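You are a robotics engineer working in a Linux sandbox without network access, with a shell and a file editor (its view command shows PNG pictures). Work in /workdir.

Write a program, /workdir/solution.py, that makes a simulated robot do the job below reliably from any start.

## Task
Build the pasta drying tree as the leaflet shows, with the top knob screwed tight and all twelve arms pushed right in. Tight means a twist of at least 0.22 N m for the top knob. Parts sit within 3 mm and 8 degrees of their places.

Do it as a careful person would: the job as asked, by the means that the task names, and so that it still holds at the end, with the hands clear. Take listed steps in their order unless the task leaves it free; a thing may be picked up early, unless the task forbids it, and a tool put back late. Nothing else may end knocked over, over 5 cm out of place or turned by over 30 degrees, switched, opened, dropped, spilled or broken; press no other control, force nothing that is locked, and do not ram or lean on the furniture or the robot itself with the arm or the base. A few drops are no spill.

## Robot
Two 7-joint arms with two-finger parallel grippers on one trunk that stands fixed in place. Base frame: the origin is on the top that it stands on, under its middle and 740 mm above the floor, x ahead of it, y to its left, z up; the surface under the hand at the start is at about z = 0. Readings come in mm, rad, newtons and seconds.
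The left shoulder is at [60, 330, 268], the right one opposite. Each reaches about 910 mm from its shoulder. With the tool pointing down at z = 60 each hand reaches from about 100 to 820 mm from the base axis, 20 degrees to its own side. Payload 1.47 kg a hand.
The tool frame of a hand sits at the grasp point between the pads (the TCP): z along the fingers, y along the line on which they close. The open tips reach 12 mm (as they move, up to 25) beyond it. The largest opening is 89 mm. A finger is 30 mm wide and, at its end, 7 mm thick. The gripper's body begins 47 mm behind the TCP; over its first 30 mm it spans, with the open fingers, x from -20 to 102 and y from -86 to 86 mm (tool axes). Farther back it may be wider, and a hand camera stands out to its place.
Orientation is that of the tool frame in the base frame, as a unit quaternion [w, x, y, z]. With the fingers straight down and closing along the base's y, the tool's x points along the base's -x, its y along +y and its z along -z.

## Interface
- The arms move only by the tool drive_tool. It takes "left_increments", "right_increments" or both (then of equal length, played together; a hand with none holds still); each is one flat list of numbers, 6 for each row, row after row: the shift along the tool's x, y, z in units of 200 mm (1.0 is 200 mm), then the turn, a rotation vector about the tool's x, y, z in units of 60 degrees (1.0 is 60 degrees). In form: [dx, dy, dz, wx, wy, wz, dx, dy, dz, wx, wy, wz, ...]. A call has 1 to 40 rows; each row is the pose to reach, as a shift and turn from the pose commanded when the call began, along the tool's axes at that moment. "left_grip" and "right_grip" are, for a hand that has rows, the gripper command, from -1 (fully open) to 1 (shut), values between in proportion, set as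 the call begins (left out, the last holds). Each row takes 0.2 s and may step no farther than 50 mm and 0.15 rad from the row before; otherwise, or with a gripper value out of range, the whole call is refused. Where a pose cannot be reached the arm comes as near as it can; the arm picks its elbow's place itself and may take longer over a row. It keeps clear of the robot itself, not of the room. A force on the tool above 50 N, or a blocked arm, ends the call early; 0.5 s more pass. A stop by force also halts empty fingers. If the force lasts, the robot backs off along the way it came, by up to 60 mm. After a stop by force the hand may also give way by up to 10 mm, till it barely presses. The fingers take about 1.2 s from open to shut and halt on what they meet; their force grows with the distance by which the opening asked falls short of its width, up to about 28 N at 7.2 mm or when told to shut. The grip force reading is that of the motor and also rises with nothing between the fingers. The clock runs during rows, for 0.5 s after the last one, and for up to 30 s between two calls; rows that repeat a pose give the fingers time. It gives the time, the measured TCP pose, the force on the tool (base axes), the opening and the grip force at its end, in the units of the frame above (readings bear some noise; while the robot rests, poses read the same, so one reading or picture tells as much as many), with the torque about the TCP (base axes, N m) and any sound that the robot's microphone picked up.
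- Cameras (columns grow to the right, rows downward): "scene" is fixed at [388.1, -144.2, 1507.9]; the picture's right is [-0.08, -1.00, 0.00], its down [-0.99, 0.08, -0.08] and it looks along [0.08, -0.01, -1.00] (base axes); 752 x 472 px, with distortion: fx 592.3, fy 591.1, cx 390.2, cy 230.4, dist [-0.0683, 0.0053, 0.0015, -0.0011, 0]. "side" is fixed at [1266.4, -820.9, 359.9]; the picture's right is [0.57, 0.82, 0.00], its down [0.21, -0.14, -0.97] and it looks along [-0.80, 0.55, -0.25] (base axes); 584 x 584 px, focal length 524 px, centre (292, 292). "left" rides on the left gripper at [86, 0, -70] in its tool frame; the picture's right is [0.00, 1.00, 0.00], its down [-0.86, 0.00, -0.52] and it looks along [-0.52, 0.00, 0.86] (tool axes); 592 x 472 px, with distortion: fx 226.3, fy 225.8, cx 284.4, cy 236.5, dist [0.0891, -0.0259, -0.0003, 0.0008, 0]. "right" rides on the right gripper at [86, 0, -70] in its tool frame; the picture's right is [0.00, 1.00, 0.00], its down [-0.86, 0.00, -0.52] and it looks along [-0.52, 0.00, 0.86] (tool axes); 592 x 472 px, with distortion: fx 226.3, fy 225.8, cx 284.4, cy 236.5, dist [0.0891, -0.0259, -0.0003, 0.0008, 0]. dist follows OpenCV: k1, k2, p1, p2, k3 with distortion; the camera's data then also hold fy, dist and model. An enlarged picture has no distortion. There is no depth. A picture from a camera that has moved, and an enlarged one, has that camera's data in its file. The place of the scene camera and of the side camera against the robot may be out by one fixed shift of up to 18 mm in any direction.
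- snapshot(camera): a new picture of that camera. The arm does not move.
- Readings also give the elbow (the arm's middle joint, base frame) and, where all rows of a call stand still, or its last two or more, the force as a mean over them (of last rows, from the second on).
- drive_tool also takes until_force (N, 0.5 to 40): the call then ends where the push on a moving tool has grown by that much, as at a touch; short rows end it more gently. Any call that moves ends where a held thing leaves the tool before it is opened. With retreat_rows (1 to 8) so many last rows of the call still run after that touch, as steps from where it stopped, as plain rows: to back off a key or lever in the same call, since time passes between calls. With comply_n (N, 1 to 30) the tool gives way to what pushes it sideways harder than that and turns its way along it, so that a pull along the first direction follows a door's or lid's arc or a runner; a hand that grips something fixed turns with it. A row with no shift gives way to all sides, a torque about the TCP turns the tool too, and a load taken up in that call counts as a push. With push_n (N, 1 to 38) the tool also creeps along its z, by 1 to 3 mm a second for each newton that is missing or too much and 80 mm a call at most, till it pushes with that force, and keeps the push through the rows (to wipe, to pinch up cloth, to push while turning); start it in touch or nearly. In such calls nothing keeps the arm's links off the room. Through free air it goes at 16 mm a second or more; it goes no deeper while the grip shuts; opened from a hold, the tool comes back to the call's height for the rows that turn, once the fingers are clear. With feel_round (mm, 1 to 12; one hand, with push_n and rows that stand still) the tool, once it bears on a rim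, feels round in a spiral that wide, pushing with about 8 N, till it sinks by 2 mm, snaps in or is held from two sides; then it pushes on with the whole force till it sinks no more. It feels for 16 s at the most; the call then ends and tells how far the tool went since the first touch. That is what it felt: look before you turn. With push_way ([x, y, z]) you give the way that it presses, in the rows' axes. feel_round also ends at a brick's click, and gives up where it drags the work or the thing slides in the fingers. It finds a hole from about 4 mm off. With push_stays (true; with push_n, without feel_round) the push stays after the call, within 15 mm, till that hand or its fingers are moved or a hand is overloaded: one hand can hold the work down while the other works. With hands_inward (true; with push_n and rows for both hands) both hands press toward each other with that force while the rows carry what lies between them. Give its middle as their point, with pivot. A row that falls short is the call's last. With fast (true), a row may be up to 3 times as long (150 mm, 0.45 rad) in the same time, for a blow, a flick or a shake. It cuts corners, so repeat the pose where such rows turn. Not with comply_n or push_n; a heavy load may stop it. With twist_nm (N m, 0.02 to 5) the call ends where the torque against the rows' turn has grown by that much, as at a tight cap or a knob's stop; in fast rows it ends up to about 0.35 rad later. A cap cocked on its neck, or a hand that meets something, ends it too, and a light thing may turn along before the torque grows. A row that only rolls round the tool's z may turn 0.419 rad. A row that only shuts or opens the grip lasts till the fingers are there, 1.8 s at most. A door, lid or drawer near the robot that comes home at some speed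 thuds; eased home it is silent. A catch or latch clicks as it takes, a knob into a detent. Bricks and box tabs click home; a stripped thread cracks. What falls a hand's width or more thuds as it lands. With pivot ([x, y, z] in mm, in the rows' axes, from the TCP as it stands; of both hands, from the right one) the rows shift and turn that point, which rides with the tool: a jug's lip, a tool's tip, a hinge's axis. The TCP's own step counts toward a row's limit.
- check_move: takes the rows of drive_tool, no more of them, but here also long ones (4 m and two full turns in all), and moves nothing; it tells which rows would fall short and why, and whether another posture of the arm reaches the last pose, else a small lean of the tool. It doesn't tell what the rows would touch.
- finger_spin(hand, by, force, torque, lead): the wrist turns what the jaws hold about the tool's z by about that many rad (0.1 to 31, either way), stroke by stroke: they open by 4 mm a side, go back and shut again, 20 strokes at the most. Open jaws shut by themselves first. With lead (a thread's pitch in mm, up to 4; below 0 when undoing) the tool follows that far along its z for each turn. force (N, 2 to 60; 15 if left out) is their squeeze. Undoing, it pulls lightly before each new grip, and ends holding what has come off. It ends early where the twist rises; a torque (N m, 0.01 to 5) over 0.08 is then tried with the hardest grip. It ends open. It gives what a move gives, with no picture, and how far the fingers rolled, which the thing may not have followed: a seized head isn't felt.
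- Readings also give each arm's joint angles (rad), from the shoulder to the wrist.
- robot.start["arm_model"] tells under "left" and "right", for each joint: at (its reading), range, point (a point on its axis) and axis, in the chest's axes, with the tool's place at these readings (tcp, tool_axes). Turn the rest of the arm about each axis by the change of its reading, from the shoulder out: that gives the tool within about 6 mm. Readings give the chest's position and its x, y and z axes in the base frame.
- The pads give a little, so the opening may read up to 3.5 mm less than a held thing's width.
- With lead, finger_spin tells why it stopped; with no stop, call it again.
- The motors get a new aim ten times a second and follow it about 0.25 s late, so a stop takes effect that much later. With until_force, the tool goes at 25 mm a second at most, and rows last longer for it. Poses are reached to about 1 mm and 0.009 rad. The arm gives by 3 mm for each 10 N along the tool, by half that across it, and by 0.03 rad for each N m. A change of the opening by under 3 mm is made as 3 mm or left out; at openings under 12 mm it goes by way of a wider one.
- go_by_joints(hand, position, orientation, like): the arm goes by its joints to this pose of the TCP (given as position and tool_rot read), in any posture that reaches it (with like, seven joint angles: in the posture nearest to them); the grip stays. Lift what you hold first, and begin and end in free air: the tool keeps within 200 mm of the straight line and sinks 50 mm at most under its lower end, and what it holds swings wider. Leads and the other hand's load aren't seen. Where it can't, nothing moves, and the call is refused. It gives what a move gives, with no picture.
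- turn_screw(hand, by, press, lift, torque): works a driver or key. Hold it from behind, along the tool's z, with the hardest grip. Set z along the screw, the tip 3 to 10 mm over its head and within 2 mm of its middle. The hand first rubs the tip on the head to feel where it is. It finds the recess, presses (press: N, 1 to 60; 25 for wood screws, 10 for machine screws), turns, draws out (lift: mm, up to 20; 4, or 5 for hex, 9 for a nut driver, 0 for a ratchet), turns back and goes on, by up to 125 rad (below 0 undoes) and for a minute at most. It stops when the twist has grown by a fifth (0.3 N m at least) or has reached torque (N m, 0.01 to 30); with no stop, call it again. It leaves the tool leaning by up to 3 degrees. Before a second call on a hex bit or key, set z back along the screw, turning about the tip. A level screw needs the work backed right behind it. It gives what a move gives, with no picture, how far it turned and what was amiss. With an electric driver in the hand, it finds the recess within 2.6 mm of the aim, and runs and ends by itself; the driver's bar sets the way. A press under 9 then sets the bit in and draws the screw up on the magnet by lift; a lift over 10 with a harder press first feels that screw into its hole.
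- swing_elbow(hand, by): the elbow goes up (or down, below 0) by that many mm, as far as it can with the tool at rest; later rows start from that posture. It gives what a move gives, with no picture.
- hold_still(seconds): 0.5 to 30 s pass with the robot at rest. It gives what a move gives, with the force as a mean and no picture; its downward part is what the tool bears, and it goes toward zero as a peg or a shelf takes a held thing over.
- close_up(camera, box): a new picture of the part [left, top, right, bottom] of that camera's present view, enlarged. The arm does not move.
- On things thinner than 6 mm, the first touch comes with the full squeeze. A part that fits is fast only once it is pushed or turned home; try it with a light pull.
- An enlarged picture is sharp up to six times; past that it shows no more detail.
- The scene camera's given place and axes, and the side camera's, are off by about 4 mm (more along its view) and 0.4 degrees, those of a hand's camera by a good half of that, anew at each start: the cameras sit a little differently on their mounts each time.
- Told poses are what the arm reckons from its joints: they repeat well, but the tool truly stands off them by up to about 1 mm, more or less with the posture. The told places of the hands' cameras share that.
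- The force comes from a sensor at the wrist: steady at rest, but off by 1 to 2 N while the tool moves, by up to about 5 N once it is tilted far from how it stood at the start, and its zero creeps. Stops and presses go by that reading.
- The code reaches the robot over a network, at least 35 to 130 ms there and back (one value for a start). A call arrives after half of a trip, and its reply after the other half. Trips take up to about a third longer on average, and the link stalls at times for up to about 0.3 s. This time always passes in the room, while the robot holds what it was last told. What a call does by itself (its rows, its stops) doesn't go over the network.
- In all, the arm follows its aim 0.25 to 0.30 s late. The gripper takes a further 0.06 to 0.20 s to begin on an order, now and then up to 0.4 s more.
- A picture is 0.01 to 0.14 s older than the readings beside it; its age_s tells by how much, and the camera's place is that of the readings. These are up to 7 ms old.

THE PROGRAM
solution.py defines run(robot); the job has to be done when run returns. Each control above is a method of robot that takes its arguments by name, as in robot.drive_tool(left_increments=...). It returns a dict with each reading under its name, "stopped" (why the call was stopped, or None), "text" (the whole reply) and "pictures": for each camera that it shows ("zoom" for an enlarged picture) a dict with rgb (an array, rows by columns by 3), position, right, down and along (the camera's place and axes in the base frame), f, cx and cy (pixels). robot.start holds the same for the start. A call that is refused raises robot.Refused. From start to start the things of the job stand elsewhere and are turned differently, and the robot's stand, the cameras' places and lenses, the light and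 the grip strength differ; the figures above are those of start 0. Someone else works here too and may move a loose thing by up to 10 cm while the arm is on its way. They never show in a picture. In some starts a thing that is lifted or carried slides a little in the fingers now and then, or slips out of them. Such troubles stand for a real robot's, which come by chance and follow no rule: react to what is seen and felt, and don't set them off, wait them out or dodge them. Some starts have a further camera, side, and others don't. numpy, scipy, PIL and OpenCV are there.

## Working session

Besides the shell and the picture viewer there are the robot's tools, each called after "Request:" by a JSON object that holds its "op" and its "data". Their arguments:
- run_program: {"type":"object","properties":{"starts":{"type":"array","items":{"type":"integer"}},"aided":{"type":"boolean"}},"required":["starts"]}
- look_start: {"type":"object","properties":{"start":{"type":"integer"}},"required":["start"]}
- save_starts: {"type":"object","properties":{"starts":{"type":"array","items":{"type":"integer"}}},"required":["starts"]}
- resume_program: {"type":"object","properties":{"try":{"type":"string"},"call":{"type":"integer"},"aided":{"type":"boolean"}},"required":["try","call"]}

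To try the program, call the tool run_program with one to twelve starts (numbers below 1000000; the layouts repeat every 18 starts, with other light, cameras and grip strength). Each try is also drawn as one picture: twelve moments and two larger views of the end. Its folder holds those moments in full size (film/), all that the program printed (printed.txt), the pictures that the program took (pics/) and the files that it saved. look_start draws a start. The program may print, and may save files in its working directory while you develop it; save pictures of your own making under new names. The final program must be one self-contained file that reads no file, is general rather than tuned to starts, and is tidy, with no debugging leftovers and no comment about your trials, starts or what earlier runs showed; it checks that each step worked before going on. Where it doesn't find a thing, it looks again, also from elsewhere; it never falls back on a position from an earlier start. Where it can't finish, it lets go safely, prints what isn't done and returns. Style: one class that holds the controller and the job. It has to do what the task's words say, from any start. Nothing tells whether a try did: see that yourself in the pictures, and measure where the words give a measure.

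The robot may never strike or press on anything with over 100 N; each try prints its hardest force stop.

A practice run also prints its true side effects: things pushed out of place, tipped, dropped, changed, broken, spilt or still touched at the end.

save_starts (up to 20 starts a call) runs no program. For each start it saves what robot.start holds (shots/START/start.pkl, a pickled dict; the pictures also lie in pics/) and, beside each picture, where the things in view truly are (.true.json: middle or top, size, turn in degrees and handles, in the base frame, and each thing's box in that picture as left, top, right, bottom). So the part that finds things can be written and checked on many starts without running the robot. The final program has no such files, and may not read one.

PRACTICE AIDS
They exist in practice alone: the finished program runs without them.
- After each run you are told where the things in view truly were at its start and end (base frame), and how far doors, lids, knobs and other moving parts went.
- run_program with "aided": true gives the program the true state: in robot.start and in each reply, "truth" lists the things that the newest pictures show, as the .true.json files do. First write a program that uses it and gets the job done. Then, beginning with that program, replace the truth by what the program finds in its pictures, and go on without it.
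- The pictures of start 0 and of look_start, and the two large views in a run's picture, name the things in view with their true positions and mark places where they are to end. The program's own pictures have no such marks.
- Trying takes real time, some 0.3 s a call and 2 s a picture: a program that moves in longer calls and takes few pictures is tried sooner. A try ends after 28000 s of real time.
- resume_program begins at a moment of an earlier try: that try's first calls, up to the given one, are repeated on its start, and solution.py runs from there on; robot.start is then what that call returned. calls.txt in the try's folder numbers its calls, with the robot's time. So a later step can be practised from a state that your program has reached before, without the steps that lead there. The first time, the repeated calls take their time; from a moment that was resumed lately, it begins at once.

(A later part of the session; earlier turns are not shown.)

```bash
cd /workdir; wc -l src/*; cat src/g_arms.py
```

```text
    38 src/a_head.py
   168 src/b_geom.py
    63 src/b_parts.py
   157 src/c_find.py
    81 src/c_room.py
   146 src/c_vision.py
   346 src/d_robot.py
   234 src/e_see.py
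   482 src/f_job.py
   330 src/g_arms.py
    68 src/h_main.py
    31 src/t_survey.py
    85 src/z_dev.py
  2229 total

    # ----- the arms

    def racked(self, T):
        """Tells whether an arm lies in a rack, rather than on the table or the foot."""
        return middle('arm', T)[2] > 19 and abs(T[2, 2]) < 2.5 * DEG and self.crowding(middle('arm', T)) < 20

    def choose_arm(self, hand):
        """The taker, the arm, the grip and its awkwardness for the next arm that a hand is to get, or None.

        Each hand uses the arms on its own side, and first those that the tree will overhang."""
        def farness(part):
            return np.subtract(*(np.linalg.norm(middle(*part[:2]) - SHOULDER[h]) for h in (hand, OTHER[hand])))

        share = sum(hole not in self.arms or hole + 6 not in self.arms for hole in range(6))
        least, choice = np.inf, None
        for rank, part in enumerate(sorted((part for part in self.loose if part[0] == 'arm'), key=farness)):
            stray = not self.racked(part[1])
            urgency = self.crowding(middle(*part[:2])) * (3 if stray and self.slots and part[2] > .6 else 1)
            for taker, awkward in product(HANDS, (False, True)[stray:]):
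                toil = (rank / 4 + 25 * (rank >= share) + 20 * max(0, .8 - part[2]) - urgency + 8 * (taker != hand)
                        + 99 * bool(self.held[taker]) + (12 if self.slots else 40) * (awkward or taker != hand))
                if toil < least:
                    cost, grip = self.best_grip(taker, part, awkward)
                    if cost + toil < least:
                        least, choice = cost + toil, (taker, part, grip, awkward)
        self.log('choose_arm', hand, least, (choice[0], middle(*choice[1][:2]), choice[3]) if choice else [(middle(*p[:2]).round(), p[2]) for p in self.loose])  #D
        return choice

    def fetch_arm(self, hand):
        """Takes an arm out of a rack. One that lies elsewhere or out of this hand's reach is first brought to a rack."""
        for _ in range(7):
            choice = self.choose_arm(hand)
            if choice is None:
                self.forget(*(part for part in self.loose if part[0] == 'arm'))
                self.suspect(self.tree[:3, 3], 500)
                break
            taker, guess, grip, awkward = choice
            if self.held[taker]:
                self.put_away(taker, hand)
                continue
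            part = self.hover(taker, guess, grip)
            if self.racked(part[1]) == self.racked(guess[1]):
                self.take(taker, part, awkward)
                if awkward or taker != hand:
                    self.put_away(taker, hand)
                if self.racked(part[1]):
                    self.slots.append(level(middle(*part[:2]) * (1, 1, 0) + 22 * UP, part[1][:3, 2] * (1, 1, 0)) @ shift(z=-75))
                if self.held[hand]:
                    return
        raise RuntimeError(f'the {hand} hand did not get an arm')

    def plan_pair(self, tree, hole, samples=90):
        """The cost and the postures for both hands to fill a pair of holes."""
        things = envelope(tree, 2 - hole % 2)
        stages = [shift(0, up, out) @ ARM_GRIP for up, out in ((70, 45), (0, HOME), (28, 105))] + [shift(z=HOME) @ END_PUSH]
        found = []
        for hand, end in pair(hole).items():
            poses = [tree @ hole_frame(end) @ T for T in stages]
            cost, ways = self.distinct(hand, *self.postures(hand, poses, things, samples=samples, width=24), 14, .02)
            if not len(cost):
                return np.inf, None
            centres, radii = (part[..., 7:len(ARM_BALLS), :] for part in np.split(
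                np.array([[self.as_capsules(hand, q)[:, 3:] for q in way] for way in ways]), [3], axis=3))
            found.append((cost, ways, centres, radii[0, 0, :, 0]))
        (cost_l, ways_l, centres_l, radii_l), (cost_r, ways_r, centres_r, radii_r) = found
        apart = np.linalg.norm(centres_l[:, None, :, :, None] - centres_r[None, :, :, None], axis=-1)
        gap = (apart - radii_l[:, None] - radii_r).min((2, 3, 4))
        cost = np.where(gap > 25, np.maximum(cost_l[:, None], cost_r) + (np.maximum(0, 60 - gap) / 18) ** 2, np.inf)
        i, j = np.unravel_index(np.argmin(cost), cost.shape)
        return cost[i, j], {'left': ways_l[i], 'right': ways_r[j]}

    def facing_costs(self, site):
        """The cost of filling a pair of holes at a site, for each of the facings; it counts their neighbours in."""
        costs = np.minimum([self.plan_pair(shift(*site) @ turn(z=facing), 0, 45)[0] for facing in FACINGS], 30)
        return .8 * costs + .2 * ndimage.maximum_filter1d(costs, 3, mode='constant', cval=30)

    def open_holes(self):
        """The holes of the pairs that are not done: those of the lower hub as long as it has any."""
        holes = [hole for hole in range(12) if not all(self.arms.get(end) for end in pair(hole).values())]
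        return [hole for hole in holes if hole % 2] or holes

    def choose_pair(self):
        """The right hand's hole of the pair to be filled next. Turns the tree if no pair is handy."""
        def ease(hole, angle=0.):
            return np.interp(wrap(bearing(self.tree[:3, 0]) + angle + hole * 30 * DEG), FACINGS, self.ease, 30, 30)

        if self.ease is None or self.setbacks > 1:
            self.ease = self.facing_costs(self.tree[:3, 3])
            self.log('ease', self.ease.round(1))  #D
        holes = self.open_holes()
        holes = [hole for hole in holes if any(end in self.arms for end in pair(hole).values())] or holes
        for _ in range(2):
            if min(map(ease, holes)) > self.ease.min() + 1:
                for hand in (hand for hand in HANDS if self.held[hand]):
                    self.put_away(hand, hand)
                self.turn_tree(min(np.arange(-90, 91, 5) * DEG, key=lambda angle: min(ease(hole, angle) for hole in holes) + abs(angle) / 3))
        best = min(holes, key=ease)
        self.log('pair', best, round(np.degrees(wrap(bearing(self.tree[:3, 0]) + best * 30 * DEG))), ease(best))  #D
        for hand, end in pair(best).items():
            if self.held[hand] and end in self.arms:
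                self.put_away(hand, hand)
        return best

    def locate_hub(self, hand, picture, hole):
        """The tree's frame as a picture of a hole's hub shows it, and how sure that is."""
        hub, holes = shift(z=hole_frame(hole)[2, 3]), range(hole % 2, 12, 2)
        shapes = [(self.stack(hub[2, 3] - 20, [h for h in holes if h not in self.arms]), inv(hub))]
        shapes += [(SHAPES['arm'], inv(hub) @ hole_frame(h) @ shift(z=HOME)) for h in self.arms if self.arms[h]]
        frame, share = self.locate(hand, picture, shapes, self.tree @ hub, [4, 4, .5, .01, .01, .07])
        return frame @ inv(hub), share

    def locate_hole(self, hand, picture, tree, hole):
        """The frame of a hole, from its hub alone: the arms, which have some play, only hide parts of it."""
        hub = shift(z=hole_frame(hole)[2, 3])
        rods = np.array([capsule('arm', tree @ hole_frame(h) @ shift(z=HOME + 12)) for h in self.arms]).reshape(-1, 7)
        shape = self.stack(hub[2, 3] - 20, [h for h in range(hole % 2, 12, 2) if h not in self.arms])
        picture = dict(picture, blockers=np.vstack([picture['blockers'], beads(rods + [0, 0, 0, 0, 0, 0, 2])]))
        frame = self.locate(hand, picture, [(shape, inv(hub))], tree @ hub, [1.5, 1.5, .5, .01, .01, .05])[0]
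        return frame @ inv(hub) @ hole_frame(hole)

    def around_hole(self, hole, out):
        """Points that frame a hub and the line out of one of its holes."""
        return put(self.tree @ hole_frame(hole), [(x, y, z) for x in (-36, 36) for y in (-16, 16) for z in (-25, out)])

    def face_pair(self, hole):
        """Brings the hands to two opposite holes, with the empty ones open."""
        cost, ways = self.plan_pair(self.tree, hole)
        self.log('face', hole, cost)  #D
        if cost == np.inf or not any(self.enter(hand, ways[hand]) and self.travel(OTHER[hand], ways[OTHER[hand]][0])
                                     for hand in HANDS):
            raise RuntimeError('the hands found no way to the tree')
        empty = [hand for hand in HANDS if not self.held[hand]]
        if empty:
            self.grip(empty, 38)

    def aim_pair(self, hole):
        """The frames of two opposite holes, as each hand's camera shows them. An empty hand takes hold of the arm there."""
        def viewpoint(hand, end):
            """A held arm is seen best beside the trunk, on the side away from the wand."""
            aside = np.copysign(35, -hole_frame(end)[0, 0])
            return self.tree @ hole_frame(end) @ (shift(aside, 35, 45) if self.held[hand] else shift(0, 45, 30)) @ ARM_GRIP

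        for _ in range(3):
            self.go({hand: viewpoint(hand, end) for hand, end in pair(hole).items()}, 15)
            pictures = {hand: self.check_hold(hand, self.around_hole(end, 60)) if self.held[hand]
                        else self.picture(hand, self.around_hole(end, 190)) for hand, end in pair(hole).items()}
            sights = {hand: self.locate_hub(hand, pictures[hand], end) for hand, end in pair(hole).items()}
            if self.settle(sights):
                break
        frames = {hand: self.locate_hole(hand, pictures[hand], sights[hand][0], end) if self.held[hand]
                  else sights[hand][0] @ hole_frame(end) for hand, end in pair(hole).items()}
        self.go({hand: frames[hand] @ (shift(z=45) @ inv(self.held[hand][1]) if self.held[hand] else shift(0, 25, HOME) @ ARM_GRIP)
                 for hand in HANDS}, 15)
        for hand, end in pair(hole).items():
            if not self.held[hand]:
                self.steady_arm(hand, end, frames[hand])
        return frames

    def steady_arm(self, hand, hole, frame):
        """Takes hold of the arm that sticks in a hole, and lifts it level."""
        self.go({hand: frame @ shift(0, 0 if self.arms[hole] else -6, HOME) @ ARM_GRIP}, 5, until_force=5)
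        self.tare([hand])
        self.grip([hand], 0, 1)
        if abs(self.opening(hand) - GRIPS['arm'][0]) > 4:
            self.grip([hand], 38)
            self.rise(HANDS, 75, 15)
            self.miss_arm(hole)
        self.move({hand: frame @ shift(z=HOME) @ ARM_GRIP}, 3)

    def miss_arm(self, hole):
        """Notes that an arm has fallen from a hole, and ends the step."""
        del self.arms[hole]
        self.suspect(put(self.tree @ hole_frame(hole), 90 * UP), 200)
        raise RuntimeError('an arm is missing from its hole')

    def settle(self, sights):
        """Takes the mean of the tree's frames that the cameras tell, if they agree, else the surer one; tells which."""
        (worse, _), (better, _) = sorted(sights.values(), key=lambda sight: sight[1])
        apart = offset(inv(better) @ worse)
        agree = np.linalg.norm(apart[:3]) < 5 and abs(apart[5]) < 4 * DEG
        self.tree = better @ nudge(agree * apart / 2)
        self.tree[2, 3] = 0
        return agree

    def turn_tree(self, angle):
        """Turns the tree where it stands, by its upper hub, with the fingers over two empty holes."""
        def look():
            self.tree = self.locate_hub(hand, self.picture(hand, put(self.tree, rim(100, False, 8)[0] + 260 * UP)), 0)[0]
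            self.tree[2, 3] = 0

        slack, (width, wide, height) = np.copysign(WIND_UP, angle), GRIPS['walnut']
        stages = [shift(z=80)] + [turn(z=a) for a in np.linspace(0, angle + slack, 4)]
        grips = [downward(put(SEATS['walnut'], height * UP), (hole + 3) * 30 * DEG) for hole in range(0, 12, 2)
                 if not any(end in self.arms for end in pair(hole).values())]
        options = dict(things=self.standing()[:0], width=wide)
        cost, hand, grip = min(((self.effort(hand, [self.tree @ T @ grip for T in stages], **options), hand, grip)
                                for hand in HANDS for grip in grips), key=lambda option: option[0], default=(np.inf,) * 3)
        self.log('turn', np.degrees(angle), hand, cost)  #D
        if cost == np.inf:
            return
        sweep = [np.r_[put(self.tree, [240 * UP, 255 * UP]).ravel(), 170]]
        self.reach(hand, [self.tree @ T @ grip for T in stages], self.over_tree() + sweep, **options)
        self.move({hand: self.tree @ stages[0] @ grip}, width=wide, rest=2)
        look()
        self.move({hand: self.tree @ shift(z=50) @ grip})
        if self.lower(hand, self.tree @ grip, 5):
            self.grip([hand], 0, 1)
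        start, gripped = self.tool(hand), abs(self.opening(hand) - width) < 3.5
        if gripped:
            self.screw(hand, -angle - slack, rest=2)
            self.log('  torque', self.now[hand + '_torque'], self.force(hand))  #D
            self.screw(hand, slack, rest=1)
            self.log('  torque', self.now[hand + '_torque'], self.force(hand))  #D
            self.tree = self.tree @ turn(z=offset(self.tool(hand) @ inv(start))[5])
        self.grip([hand], wide, 1)
        self.rise([hand], 80, 15)
        look()
        if not gripped:
            raise RuntimeError(f'the {hand} hand did not get hold of the hub')

    def start_pair(self, hole):
        """Sticks the held arms into two opposite holes and presses them as far as the fingers' friction allows.

        The hub floats between the two hands, so only the sum of their distances from it tells whether a tip went in."""
        frames = self.aim_pair(hole)
        holds = {hand: inv(self.tool(hand)) @ frames[hand] @ shift(z=HOME) for hand in HANDS}
        loose = [hand for hand in HANDS if self.held[hand]]
        apart = RIM + (RIM if len(loose) == 2 else HOME)
        for across, up in TAPS:
            holds.update({hand: self.held[hand][1] @ turn(x=-up / 200) @ shift(-across, -up) for hand in loose})
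            self.go({hand: frames[hand] @ shift(z=RIM + 4 if hand in loose else min(apart - RIM, 24)) @ inv(holds[hand])
                     for hand in HANDS}, 6)
            self.tare(loose)
            felt = dict(frames)
            reached = self.press(felt, holds, 10, apart - 5)[0].sum()
            self.log('tap', across, up, loose, apart, reached)  #D
            if reached > apart - 3.2:
                self.press(felt, holds, 0)
                continue
            radii, pushes = self.press(felt, holds, 18, 2 * HOME + 10 * len(loose) - 8)
            for (hand, end), pull in zip(pair(hole).items(), self.press(felt, holds, -3)[1]):
                if hand in loose and pull < -1.2:
                    self.held[hand], self.arms[end], frames[hand] = None, False, felt[hand]
            loose = [hand for hand in HANDS if self.held[hand]]
            apart = max(radii.sum() + .8, (RIM + HOME - 1) * (pushes.min() < 12))
            self.log('entered', loose, radii.sum(), pushes)  #D
            if not loose:
                break
        if loose:
            self.move({hand: frames[hand] @ shift(z=48 if hand in loose else min(apart - RIM, 24)) @ inv(holds[hand])
                       for hand in HANDS}, 6)
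        else:
            self.press(frames, holds, 30, 2 * HOME - 2)
            self.press(frames, holds, 0)
        if len(loose) < 2:
            self.grip([hand for hand in HANDS if hand not in loose], 38, 1)
        if loose:
            self.rise(HANDS, 75, 15)
            self.passing.update(dict.fromkeys(loose, self.setbacks % 2 == 1))
            raise RuntimeError('an arm did not go into its hole')

    def inspect_pair(self, hole):
        """Measures two opposite arms from two places each. Returns the holes' frames and the arms' poses."""
        def placed(x):
            return frames[hand] @ shift(z=26) @ turn(x=x[1] + .02, y=x[2]) @ shift(z=x[0] - 11)

        pictures, sights, frames, poses = {hand: [] for hand in HANDS}, {}, {}, {}
        for up, out in ((28, 28), (28, 105)):
            self.go({hand: self.tree @ hole_frame(end) @ shift(0, up, out) @ ARM_GRIP for hand, end in pair(hole).items()}, 20)
            for hand, end in pair(hole).items():
                pictures[hand].append(self.picture(hand, self.around_hole(end, 185)))
        for hand, end in pair(hole).items():
            sights[hand] = self.locate_hub(hand, pictures[hand][0], end)
            frames[hand] = sights[hand][0] @ hole_frame(end)
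            x, share = fit(lambda x: [(shape, T, picture) for picture in pictures[hand] for shape, T in (
                (SHAPES['arm'], placed(x)), (self.stack(200), sights[hand][0]))], [5, .045, .03])
            poses[hand] = placed(np.r_[np.clip(x[0], -2, 10), x[1:]])
            self.log('inspect', hand, offset(inv(frames[hand]) @ poses[hand])[2:5] * (1, 57.3, 57.3), share)  #D
            for picture in pictures[hand]:  #D
                self.draw(picture, [(SHAPES['arm'], poses[hand])])  #D
            if share[::2].mean() < .45:
                self.rise(HANDS, 45)
                self.miss_arm(end)
        self.settle(sights)
        return frames, poses

    def push_pair(self, frames, poses):
        """Pushes two opposite arms by their outer ends, lifting them level first; tells whether they feel right in."""
        holds = dict.fromkeys(HANDS, inv(END_PUSH))
        self.go({hand: poses[hand] @ shift(0, 4, 28) @ END_PUSH for hand in HANDS}, 15, width=0)
        self.go({hand: poses[hand] @ shift(z=4) @ END_PUSH for hand in HANDS}, 8)
        self.tare(HANDS)
        self.press(poses, holds, 4, -12)
        self.move({hand: frames[hand] @ shift(z=(inv(frames[hand]) @ self.tool(hand) @ holds[hand])[2, 3]) @ END_PUSH
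                   for hand in HANDS}, 3)
        for force in (37, 45):
            radii, pushes = self.press(frames, holds, force, 2 * HOME - 8)
            self.log('pressed', radii, radii.sum(), pushes)  #D
            if radii.sum() < 2 * HOME - 2:
                break
        self.press(frames, holds, 0)
        self.move({hand: frames[hand] @ shift(0, 5, 40) @ END_PUSH for hand in HANDS}, 10, 0)
        self.move({hand: frames[hand] @ shift(0, 40, 95) @ ARM_GRIP for hand in HANDS}, 15, 0, width=38)
        return pushes.min() > 33 and abs(radii.sum() - 2 * HOME + 3.5) < 2.3

    def fit_pair(self):
        """Fills two opposite holes at once, so that the two pushes cancel and the tree stays standing."""
        missing = 12 - len(self.arms) - sum(map(bool, self.held.values()))
        if not self.search({'arm': missing}, 1):
            self.search({'arm': min(missing, 2)}, 8)
        hole = self.choose_pair()
        for hand, end in list(pair(hole).items()) * 2:
            if end not in self.arms and not self.held[hand]:
                self.fetch_arm(hand)
        if not all(self.held[hand] or end in self.arms for hand, end in pair(hole).items()):
            raise RuntimeError('the hands did not get an arm each')
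        self.face_pair(hole)
        if any(self.held.values()):
            self.start_pair(hole)
        for pushes in range(3):
            frames, poses = self.inspect_pair(hole)
            home = pushes and all((inv(frames[hand]) @ poses[hand])[2, 3] < HOME + 1.4 for hand in HANDS)
            home = home or (pushes < 2 and self.push_pair(frames, poses))
            if home:
                break
        self.rise(HANDS, 45)
        if not home:
            raise RuntimeError('two arms are not right in')
        self.arms.update(dict.fromkeys(pair(hole).values(), True))
```

```bash
cd /workdir; cat src/a_head.py src/h_main.py
```

```text
"""Builds the pasta drying tree with two arms, guided by the hand cameras.

Lengths are in mm, forces in N; a pose is a 4 x 4 matrix in the base frame.
A part's frame has its origin at the end that leads when it is fitted, and z along its axis.
"""
from functools import partial
from itertools import product

import cv2
import numpy as np
from scipy import ndimage
from scipy.spatial.transform import Rotation

HANDS = ('left', 'right')
OTHER = {'left': 'right', 'right': 'left'}
DEG = np.pi / 180
UP = np.array([0., 0., 1.])
FLOOR = -740.

# The arms: the left one mirrors the right one. The joints turn about z and y in turn.
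MIRROR = {'left': np.array([-1., 1, -1, 1, -1, 1, -1]), 'right': np.ones(7)}
SHOULDER = {'left': np.array([60., 330, 268]), 'right': np.array([60., -330, 268])}
LINKS = np.array([[0, 0, 0], [0, 0, 0], [0, 0, 0], [52.5, 0, 293], [-77.5, 0, 342.5], [0, 0, 0], [-76, 0, 97],
                  [0, 0, 149.9]])
LOWEST = np.array([-3.054, -2.024, -3.054, -0.052, -3.054, -1.658, -3.054])
HIGHEST = np.array([3.054, 2.059, 3.054, 3.159, 3.054, 3.106, 3.054])
# Balls that cover an arm: link, x, y, z, radius. Link 7 is the tool.
ARM_BALLS = np.array([
    (0, 0, 0, -220, 62), (0, 0, 0, -150, 56), (0, 0, 0, -75, 56), (0, 0, 0, 0, 62), (1, 0, 80, 0, 64),
    (1, 0, 75, 70, 60), (1, 0, 35, 130, 60), (2, 0, 0, 190, 55), (2, 25, 0, 245, 58), (3, 0, 0, 0, 60),
    (3, 0, -80, 0, 60), (3, -40, -75, 60, 56), (3, -72, -35, 115, 56), (3, -77, 0, 170, 48), (4, 0, -25, -120, 46),
    (4, 0, -65, -65, 42), (4, 0, -65, 0, 48), (5, 0, 0, 0, 54), (5, -40, 0, 0, 52), (5, -76, 0, 0, 52),
    (5, -76, 0, 50, 48), (7, 0, 0, -150, 46), (7, 0, 0, -112, 46), (7, 0, 20, -75, 32), (7, 0, -20, -75, 32),
    (7, -36, 0, -92, 28), (7, 88, 0, -74, 22), (7, 55, 0, -95, 16)], float)
# Capsules are rows of two ends and a radius.
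MAST = np.array([(0, 0, 0, 0, 0, 36, 51), (0, 0, 40, 0, 0, 70, 43), (66, 16, 87, -66, 16, 87, 15), (66, -16, 87, -66, -16, 87, 15),
                 (-82, 0, 90, -82, 0, 94, 38), (-8, 0, 100, -125, 0, 600, 23), (-125, 0, 600, -100, 0, 790, 40)], float)
MAP_CORNER, MAP_CELL, MAP_SHAPE = np.array([-600., -1100, 0]), 10., (175, 205, 75)

    # ----- the whole job

    def prepare(self):
        """Raises the hands, measures their cameras, maps the room and looks for the parts."""
        if self.room is None:
            goals = {}
            for hand in HANDS:
                out = (self.tool(hand)[:3, 3] - SHOULDER[hand]) * (1, 1, 0)
                goals[hand] = pose(SHOULDER[hand] * (1, 1, 0) + unit(out) * min(np.linalg.norm(out), 560)
                                   + (430 + 30 * self.setbacks) * UP, self.tool(hand)[:3, :3])
            self.move(goals, 35, width=90)
            for hand in HANDS:
                self.calibrate(hand)
            for hand in HANDS:
                self.chart(hand, min((self.tool(hand) @ shift(y=y) for y in (90, -90)),
                                     key=lambda T: np.linalg.norm(T[:3, 3] - SHOULDER[hand])))
        self.search({name: 12 if name == 'arm' else 1 for name in LOOKS}, 10, .6)
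        self.log('loose', sorted((name, middle(name, T).round().tolist(), round(c, 2)) for name, T, c in self.loose))  #D
        self.ready = True

    def steps_left(self):
        """What remains to be done, in the leaflet's order: words and action for each step."""
        steps = [('look for the parts', self.prepare)] * (not self.ready)
        steps += [('stand the foot', self.place_foot)] * (self.tree is None)
        steps += [('bring far parts nearer', self.gather)] * (not self.gathered)
        steps += [(f'fit the {name}', partial(self.mount_part, name)) for name in SEATS if name not in self.fitted]
        steps += [('screw the knob tight', self.screw_knob)] * (not self.tight)
        loose = sum(not self.arms.get(hole) for hole in range(12))
        return steps + [(f'push in {loose} arms', self.fit_pair)] * bool(loose)

    def build(self):
        """Works through the steps. One that fails is tried again, several times."""
        while self.steps_left() and self.setbacks < 9:
            words, step = self.steps_left()[0]
            self.checkpoint(words)  #D
            try:
                for hand in (hand for hand in HANDS if self.held[hand] and self.passing[hand]):
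                    self.put_away(hand, hand)
                step()
                self.setbacks, self.dead_ends = 0, []
            except (RuntimeError, self.robot.Refused) as trouble:
                print(f'Could not {words}: {trouble}')
                self.setbacks += 1
        self.finish()
        if self.steps_left():
            print('Not done:', '; '.join(words for words, _ in self.steps_left()))
        else:
            print('The tree is built.')

    def finish(self):
        """Puts down what the hands still hold and takes them clear."""
        for hand in HANDS:
            for _ in range(3):
                try:
                    if self.held[hand] and self.held[hand][0] in self.fitted + ['foot']:
                        self.let_go(hand)
                    elif self.held[hand]:
                        self.put_away(hand, hand)
                    if self.tree is not None:
                        self.make_way(hand, np.array([np.r_[self.tree[:3, 3], put(self.tree, 200 * UP), 170]]))
                    break
                except (RuntimeError, self.robot.Refused) as trouble:
                    print(f'Could not clear the {hand} hand: {trouble}')


def run(robot):
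    TreeBuilder(robot).build()
```

```bash
cd /workdir; cat src/d_robot.py
```

```text
class TreeBuilder:
    """Drives the robot and builds the tree. A step that fails raises RuntimeError and can be tried again."""

    def __init__(self, robot):
        self.robot = robot
        self.now = robot.start
        self.random = np.random.default_rng(0)
        self.lens, self.mount = {}, {}  # for each hand: a whole picture of its camera, and that camera's place
        self.held = dict.fromkeys(HANDS)  # name and pose in the tool frame
        self.source = {}  # where each hand took its part
        self.passing = {}  # for each hand: does it hold its part only to lay it elsewhere
        self.zero = {}  # each hand's force reading in free air
        self.cloud = np.zeros((0, 3))  # points of the room
        self.known = np.zeros(MAP_SHAPE[:2], bool)  # cells that the robot has been over
        self.room = None  # the distance to the nearest furniture, for each cell and height
        self.table = np.zeros(MAP_SHAPE[:2], bool)
        self.bare = np.zeros(MAP_SHAPE[:2], int)  # above 0 where most pictures showed nothing but table
        self.unseen = np.ones(MAP_SHAPE[:2])
        self.loose = []  # name, pose and certainty of the parts on the table
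        self.phantoms = []  # name and place of sightings that a closer look did not bear out
        self.slots = []  # empty places in the racks
        self.ready, self.gathered, self.setbacks = False, False, 0
        self.dead_ends = []  # postures to which no way was found during the present step
        self.site = self.ease = None  # where the tree is to stand, and the costs of the facings there
        self.tree = None  # the foot's frame, once it stands where the tree is built
        self.fitted, self.tight = [], False
        self.arms = {}  # for each filled hole: is its arm right in

    # ----- readings and plain moves

    def call(self, name, **arguments):
        reply = getattr(self.robot, name)(**arguments)
        if 'left_position' in reply:
            self.now = reply
        return reply

    def tool(self, hand):
        w, x, y, z = self.now[hand + '_tool_rot']
        return pose(self.now[hand + '_position'], Rotation.from_quat([x, y, z, w]).as_matrix())

    def joints(self, hand):
        return np.array(self.now[hand + '_joint angles'])

    def force(self, hand):
        return np.array(self.now[hand + '_force'])

    def opening(self, hand):
        return self.now[hand + '_opening']

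    def drive(self, rows, width=None, **options):
        """Plays equally long lists of tool poses, one for each hand given; tells whether they ran to their end."""
        for first in range(0, len(next(iter(rows.values()))), 40):
            arguments = dict(options)
            for hand, poses in rows.items():
                steps = [offset(inv(self.tool(hand)) @ T) / np.repeat([200, 60 * DEG], 3) for T in poses[first:first + 40]]
                arguments[hand + '_increments'] = np.ravel(steps).tolist()
                if width is not None:
                    arguments[hand + '_grip'] = float(np.clip(1 - width / 44.6, -1, 1))
            reply = self.call('drive_tool', **arguments)
            if reply['stopped'] or 'out of reach' in reply['text']:
                return False
        return True

    def move(self, goals, step=25., rest=1, **options):
        """Moves the tools straight to their goals, then rests for some rows."""
        ways = {hand: offset(inv(self.tool(hand)) @ T) for hand, T in goals.items()}
        n = 1 + int(max(max(np.linalg.norm(v[:3]) / step, np.linalg.norm(v[3:]) / .1) for v in ways.values()))
        return self.drive({hand: [self.tool(hand) @ nudge(v * min(i / n, 1)) for i in range(1, n + 1 + rest)]
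                           for hand, v in ways.items()}, **options)

    def go(self, goals, step=25., **options):
        """A move that has to arrive."""
        self.move(goals, step, **options)
        for hand, T in goals.items():
            if np.abs(offset(inv(T) @ self.tool(hand)) * np.repeat([1, 100], 3)).max() > 5:
                raise RuntimeError(f'the {hand} hand did not get to its place')

    def rise(self, hands, height, step=25., **options):
        return self.move({hand: shift(z=height) @ self.tool(hand) for hand in hands}, step, 0, **options)

    def grip(self, hands, width, rest=0):
        self.drive({hand: [self.tool(hand)] * (1 + rest) for hand in hands}, width)

    def lower(self, hand, goal, force, careful=(0, 12)):
        """Goes to goal till the tool meets something, slowest within the given distances from it; tells if it got there."""
        start, rows = self.tool(hand), []
        way = offset(inv(goal) @ start)
        whole = left = np.linalg.norm(way[:3])
        while left > 0:
            left = max(0, left - (2 if careful[0] <= left - 2 <= careful[1] else 5))
            rows.append(goal @ nudge(way * left / whole))
        return self.drive({hand: rows + [goal]}, until_force=force)

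    def tare(self, hands):
        self.grip(hands, None, 2)
        self.zero.update({hand: self.force(hand) for hand in hands})

    def press(self, frames, holds, force, floor=-np.inf):
        """Feeds parts into holes in short steps, giving way sideways, till they push with a force; below 0 it pulls.

        Each hand's frame has z out of its hole, and its hold is the part's pose in the tool frame. Two hands are
        kept in balance. It also ends where the sum of the parts' z sinks to floor. Returns these z and the pushes."""
        hands = list(frames)
        for step in range(40):
            errors = np.array([offset(inv(frames[hand]) @ self.tool(hand) @ holds[hand]) for hand in hands])
            felt = np.array([(self.force(hand) - self.zero[hand]) @ frames[hand][:3, :3] for hand in hands])
            heights, pushes = errors[:, 2], felt[:, 2]
            self.log('   ', force, errors[:, :3].ravel().round(1), np.degrees(errors[:, 3:]).ravel().round(1), felt.ravel().round(1))  #D
            if step == 0:
                first = heights
            if force > 0:
                drifts = pushes.min() > 25 and np.ptp(heights - first) > 8
                there = pushes.min() > force - 1 or heights.sum() < floor or np.abs(felt[:, :2]).max() > 12 or drifts
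            else:
                there = pushes.max() < force + 1 or (heights - first).max() > 13
            if there or (step and self.now['stopped']):
                break
            advance = np.clip(.55 * (np.clip(force, pushes.max() - 7, pushes.min() + 4) - pushes), -4, 2.2)
            if force > 0 and pushes.min() < .8:
                advance = np.where(pushes > 1.4, .55 * (1.4 - pushes), advance)
            if force > 0 and pushes.max() < 2:
                advance[heights < heights.max() - 4] = 0
                advance /= 5 if np.abs(errors[:, :2]).max() > 1.2 and step % 3 < 2 else 1
            slack = np.sign(felt[:, :2]) * np.maximum(np.abs(felt[:, :2]) - .6, 0) * (pushes < 8)[:, None]
            rows = {}
            for hand, error, aside, ahead in zip(hands, errors, .25 * slack, advance):
                goal = nudge(np.r_[.4 * error[:2] + aside, error[2] - ahead, .4 * error[3:]])
                rows[hand] = [frames[hand] @ goal @ inv(holds[hand])] * 2
                frames[hand] = frames[hand] @ shift(*aside)
            self.drive(rows)
        return heights, pushes

    # ----- keeping clear

    def balls(self, hand, Q, width=None, load=None):
        """Centres and radii of balls that cover the arm, its fingers and what they carry."""
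        half = (self.opening(hand) if width is None else width) / 2
        fingers = [(7, 0, side * y, z, r) for side in (1, -1)
                   for y, z, r in ((half + 3, 6, 16), (half + 16, -22, 20), (half / 2 + 36, -48, 20))]
        table = np.vstack([ARM_BALLS * [1, 1, MIRROR[hand][0], 1, 1], fingers])
        load = load or self.held[hand]
        if load:
            name, hold = load
            shell = cover(name)
            table = np.vstack([table, np.c_[np.full(len(shell), 7), put(hold, shell[:, :3]), shell[:, 3]]])
        P, R = link_frames(hand, Q)
        link = table[:, 0].astype(int)
        return P[:, link] + np.einsum('nkij,kj->nki', R[:, link], table[:, 1:4]), table[:, 4]

    def as_capsules(self, hand, q, **hand_state):
        centres, radii = self.balls(hand, q, **hand_state)
        return np.c_[centres[0], centres[0], radii]

    def clearance(self, hand, Q, things, other, floor=45., working=False, **hand_state):
        """The least gap of each posture to the room, the things, the other arm and the arm's own root.

        At work the fingers and their load may come close to the table and the things."""
        centres, radii = self.balls(hand, Q, **hand_state)
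        body = len(ARM_BALLS)
        near = slice(4, body if working else None)
        gaps = [capsule_gaps(centres[:, 4:], other) - radii[4:] - 15,
                capsule_gaps(centres[:, 4:], MAST) - radii[4:] - (0 if working else 8),
                capsule_gaps(centres[:, near], things) - radii[near] if len(things) else np.full((len(centres), 1), 999.),
                centres[:, near, 2][:, 5:] - radii[near][5:] - floor,
                (np.linalg.norm(centres[:, 17:, None] - centres[:, None, :9], axis=3) - radii[17:, None]
                 - radii[:9]).min(2) - 10]
        if self.room is not None:
            cells = ((centres[:, 5:] - MAP_CORNER) / MAP_CELL).reshape(-1, 3).T
            free = ndimage.map_coordinates(self.room, cells, order=1, mode='nearest').reshape(len(centres), -1) - radii[5:]
            free[:, :2] *= 3  # next to the shoulder a small gap is enough
            gaps.append(free)
        return np.min([gap.min(1) for gap in gaps], 0)

    def postures(self, hand, poses, things=None, other=None, floors=None, samples=90, **hand_state):
        """Rates the ways to pass through some tool poses: the first in free air, the others at work.

        Returns the costs and, for each way, its posture at every pose; the cheapest way comes first."""
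        things = self.standing() if things is None else things
        other = self.as_capsules(OTHER[hand], self.joints(OTHER[hand]))[:4] if other is None else other
        Q = solve_joints(hand, poses[0], samples)
        Q = Q[(link_frames(hand, Q)[0][:, 3, 2] > 300) & (joint_room(Q).min(1) > .12)]
        ways, cost = Q[:, None], np.zeros(len(Q))
        for i, T in enumerate(poses):
            if not len(ways):
                break
            Q, there = follow(hand, ways[:, -1], T)
            gap = self.clearance(hand, Q, things, other, floors[i] if floors else 30 * (i == 0), i > 0, **hand_state)
            elbow = link_frames(hand, Q)[0][:, 3, 2]
            strain = (25 * (np.maximum(0, .55 - joint_room(Q)) ** 2).sum(1) + 12 * np.maximum(0, 1.1 - Q[:, 3]) ** 2
                      + (np.maximum(0, 40 - gap) / 18) ** 2 + (560 - elbow) / 90 + np.abs(Q - ways[:, -1]).max(1) ** 2)
            ok = there & (gap > 6) & (joint_room(Q).min(1) > .12) & (Q[:, 3] > .65)
            ways, cost = np.concatenate([ways, Q[:, None]], 1)[ok], np.maximum(cost, strain)[ok]
        order = np.argsort(cost)
        return cost[order], ways[order, 1:]

    def is_free(self, hand, poses):
        """Tells whether the arm, from its present posture, can work at each of some tool poses."""
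        Q, there = map(np.concatenate, zip(*(follow(hand, self.joints(hand)[None], T) for T in poses)))
        other = self.as_capsules(OTHER[hand], self.joints(OTHER[hand]))
        return there.all() and self.clearance(hand, Q, self.standing(), other, 0, True).min() > 6

    def route(self, hand, goal, floor, most):
        """A list of postures from the present one to goal, with straight free legs between them, or None."""
        start, things = self.joints(hand), self.standing()
        other = self.as_capsules(OTHER[hand], self.joints(OTHER[hand]))
        ends = self.clearance(hand, [start, goal], things, other, floor)

        def free(a, b):
            Q = np.linspace(a, b, int(np.abs(b - a).max() / .025) + 2)
            # The margin shrinks toward the two ends, down to what they have themselves.
            margin = np.minimum(ends[0] - 1 + 60 * np.abs(Q - start).max(1), ends[1] - 1 + 60 * np.abs(Q - goal).max(1))
            return (self.clearance(hand, Q, things, other, floor) > np.minimum(margin, most)).all()

        def escapes(q):
            T = tool_pose(hand, q)
            for back, rise in ((0, 130), (70, 0), (60, 100), (140, 40), (0, 260)):
                Q, there = follow(hand, q[None], shift(z=rise) @ T @ shift(z=-back))
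                if there[0] and joint_room(Q).min() > .05 and free(q, Q[0]):
                    yield Q[0], 0

        if ends[1] < -10:
            return None
        if free(start, goal):
            return [start, goal]
        trees = [[(start, None), *escapes(start)], [(goal, None), *escapes(goal)]]
        links = [(i, j) for i in range(len(trees[0])) for j in range(len(trees[1]))]
        link = next((pair for pair in links if free(trees[0][pair[0]][0], trees[1][pair[1]][0])), None)
        for attempt in range(900):
            if link:
                break
            side = attempt % 2
            spread = .5 + min(attempt / 200, 1.5)
            target = np.clip(start + (goal - start) * self.random.random() + self.random.normal(0, spread, 7),
                             LOWEST + .1, HIGHEST - .1)
            i = int(np.argmin([np.linalg.norm(q - target) for q, _ in trees[side]]))
            q = trees[side][i][0]
            new = q + (target - q) * min(1, .7 / np.linalg.norm(target - q))
            if link_frames(hand, new)[0][0, 3, 2] < 300 or not free(q, new):
                continue
            trees[side].append((new, i))
            j = int(np.argmin([np.linalg.norm(q - new) for q, _ in trees[1 - side]]))
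            if free(new, trees[1 - side][j][0]):
                link = (j, len(trees[1]) - 1) if side else (len(trees[0]) - 1, j)
        if not link:
            return None
        halves = []
        for tree, i in zip(trees, link):
            halves.append([])
            while i is not None:
                q, i = tree[i]
                halves[-1].append(q)
        path, short = halves[0][::-1] + halves[1], [start]
        while len(path) > 1:
            path = path[next(i for i in range(len(path) - 1, 0, -1) if i == 1 or free(path[0], path[i])):]
            short.append(path[0])
        return short

    def swing(self, hand, q):
        """Takes the arm by its joints to a posture close by; tells whether it got there."""
        T, came = tool_pose(hand, q), self.joints(hand)
        x, y, z, w = Rotation.from_matrix(T[:3, :3]).as_quat().tolist()
        try:
            reply = self.call('go_by_joints', hand=hand, position=T[:3, 3].tolist(), orientation=[w, x, y, z], like=q.tolist())
        except self.robot.Refused:
            return False
        if self.held[hand]:
            self.still_holds(hand)
        if reply['stopped'] and 'left the tool' not in reply['text']:
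            self.move({hand: tool_pose(hand, .3 * came + .7 * self.joints(hand))})
            raise RuntimeError(f'the {hand} arm met something')
        return np.abs(self.joints(hand) - q).max() < .35

    def travel(self, hand, goal, floor=45.):
        """Takes the arm to the posture goal through free air; tells whether it got there."""
        for stride in (1., .5, .25):
            path = self.route(hand, goal, floor, 28) or self.route(hand, goal, floor, 10)
            if path is None:
                break
            if all(self.swing(hand, q) for a, b in zip(path, path[1:])
                   for q in np.linspace(a, b, int(np.abs(b - a).max() / stride) + 2)[1:]):
                return True
        self.log('no route', hand, goal, path is None)  #D
        self.dead_ends.append((hand, goal))
        return False

    def distinct(self, hand, cost, ways, most, inertia=.12):
        """Some clearly different ways that are cheap and near to the arm's posture, with their costs."""
        if not len(cost):
            return cost, ways
        cost, chosen = cost + inertia * ((ways[:, 0] - self.joints(hand)) ** 2).sum(1), []
        cost += 5 * sum(np.abs(ways[:, 0] - q).max(1) < .5 for other, q in self.dead_ends if other == hand)
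        for i in np.argsort(cost):
            if len(chosen) < most and all(np.abs(ways[i, 0] - ways[j, 0]).max() > .2 + 1.5 / most for j in chosen):
                chosen.append(i)
        return cost[chosen], ways[chosen]

    def make_way(self, hand, zone, margin=45):
        """Takes an arm out of a zone of capsules, unless it is clear of it."""
        def gaps(Q):
            centres, radii = self.balls(hand, Q)
            return (capsule_gaps(centres[:, 4:], zone) - radii[4:] + 15 * (np.arange(4, len(radii)) < 7)).min(1)

        if gaps(self.joints(hand))[0] > margin:
            return
        other = self.as_capsules(OTHER[hand], self.joints(OTHER[hand]))
        outward = np.sign(SHOULDER[hand][1])
        options = [self.postures(hand, [downward(SHOULDER[hand] + radius * heading(outward * way * DEG) + rise * UP, side * DEG)],
                                 other=other, samples=30)
                   for radius, rise in ((260, 260), (400, 220)) for way in (-10, 20, 50, 80) for side in (0, 120, 240)]
        cost, ways = (np.concatenate(part) for part in zip(*options))
        if len(cost):
            cost = cost + (np.maximum(0, margin + 80 - gaps(ways[:, 0])) / 40) ** 2
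            any(self.travel(hand, way[0]) for way in self.distinct(hand, cost, ways, 3)[1])

    def enter(self, hand, way, view=()):
        """Takes the arm to the first posture of a way, with the other arm clear of that way and of a view."""
        zone = np.vstack([self.as_capsules(hand, q) for q in way] + list(view))
        self.make_way(OTHER[hand], zone, 30)
        if self.travel(hand, way[0]):
            return True
        passage = [self.as_capsules(hand, q) for q in np.linspace(self.joints(hand), way[0], 6)]
        self.make_way(OTHER[hand], np.vstack([zone] + passage), 120)
        return self.travel(hand, way[0])

    def try_reach(self, hand, poses, view=(), **options):
        """Takes the tool to the first of the poses, in a posture from which it can pass through the others."""
        return any(self.enter(hand, way, view) for way in self.distinct(hand, *self.postures(hand, poses, **options), 3)[1])

    def reach(self, hand, poses, view=(), **options):
        """The same, where it has to get there."""
        if not self.try_reach(hand, poses, view, **options):
            raise RuntimeError(f'the {hand} hand found no way')

    def effort(self, hand, poses, **options):
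        """The cost of the best way through some poses, from where the arm is."""
        return min(self.distinct(hand, *self.postures(hand, poses, samples=45, **options), 1)[0], default=np.inf)

    def standing(self):
        """Capsules for as much of the tree as is built."""
        if self.tree is None:
            return np.zeros((0, 7))
        return np.array([capsule(name, self.tree @ SEATS[name]) for name in self.fitted]
                        + [capsule('arm', self.tree @ hole_frame(hole) @ shift(z=HOME + 3)) for hole in self.arms]
                        ).reshape(-1, 7)
```

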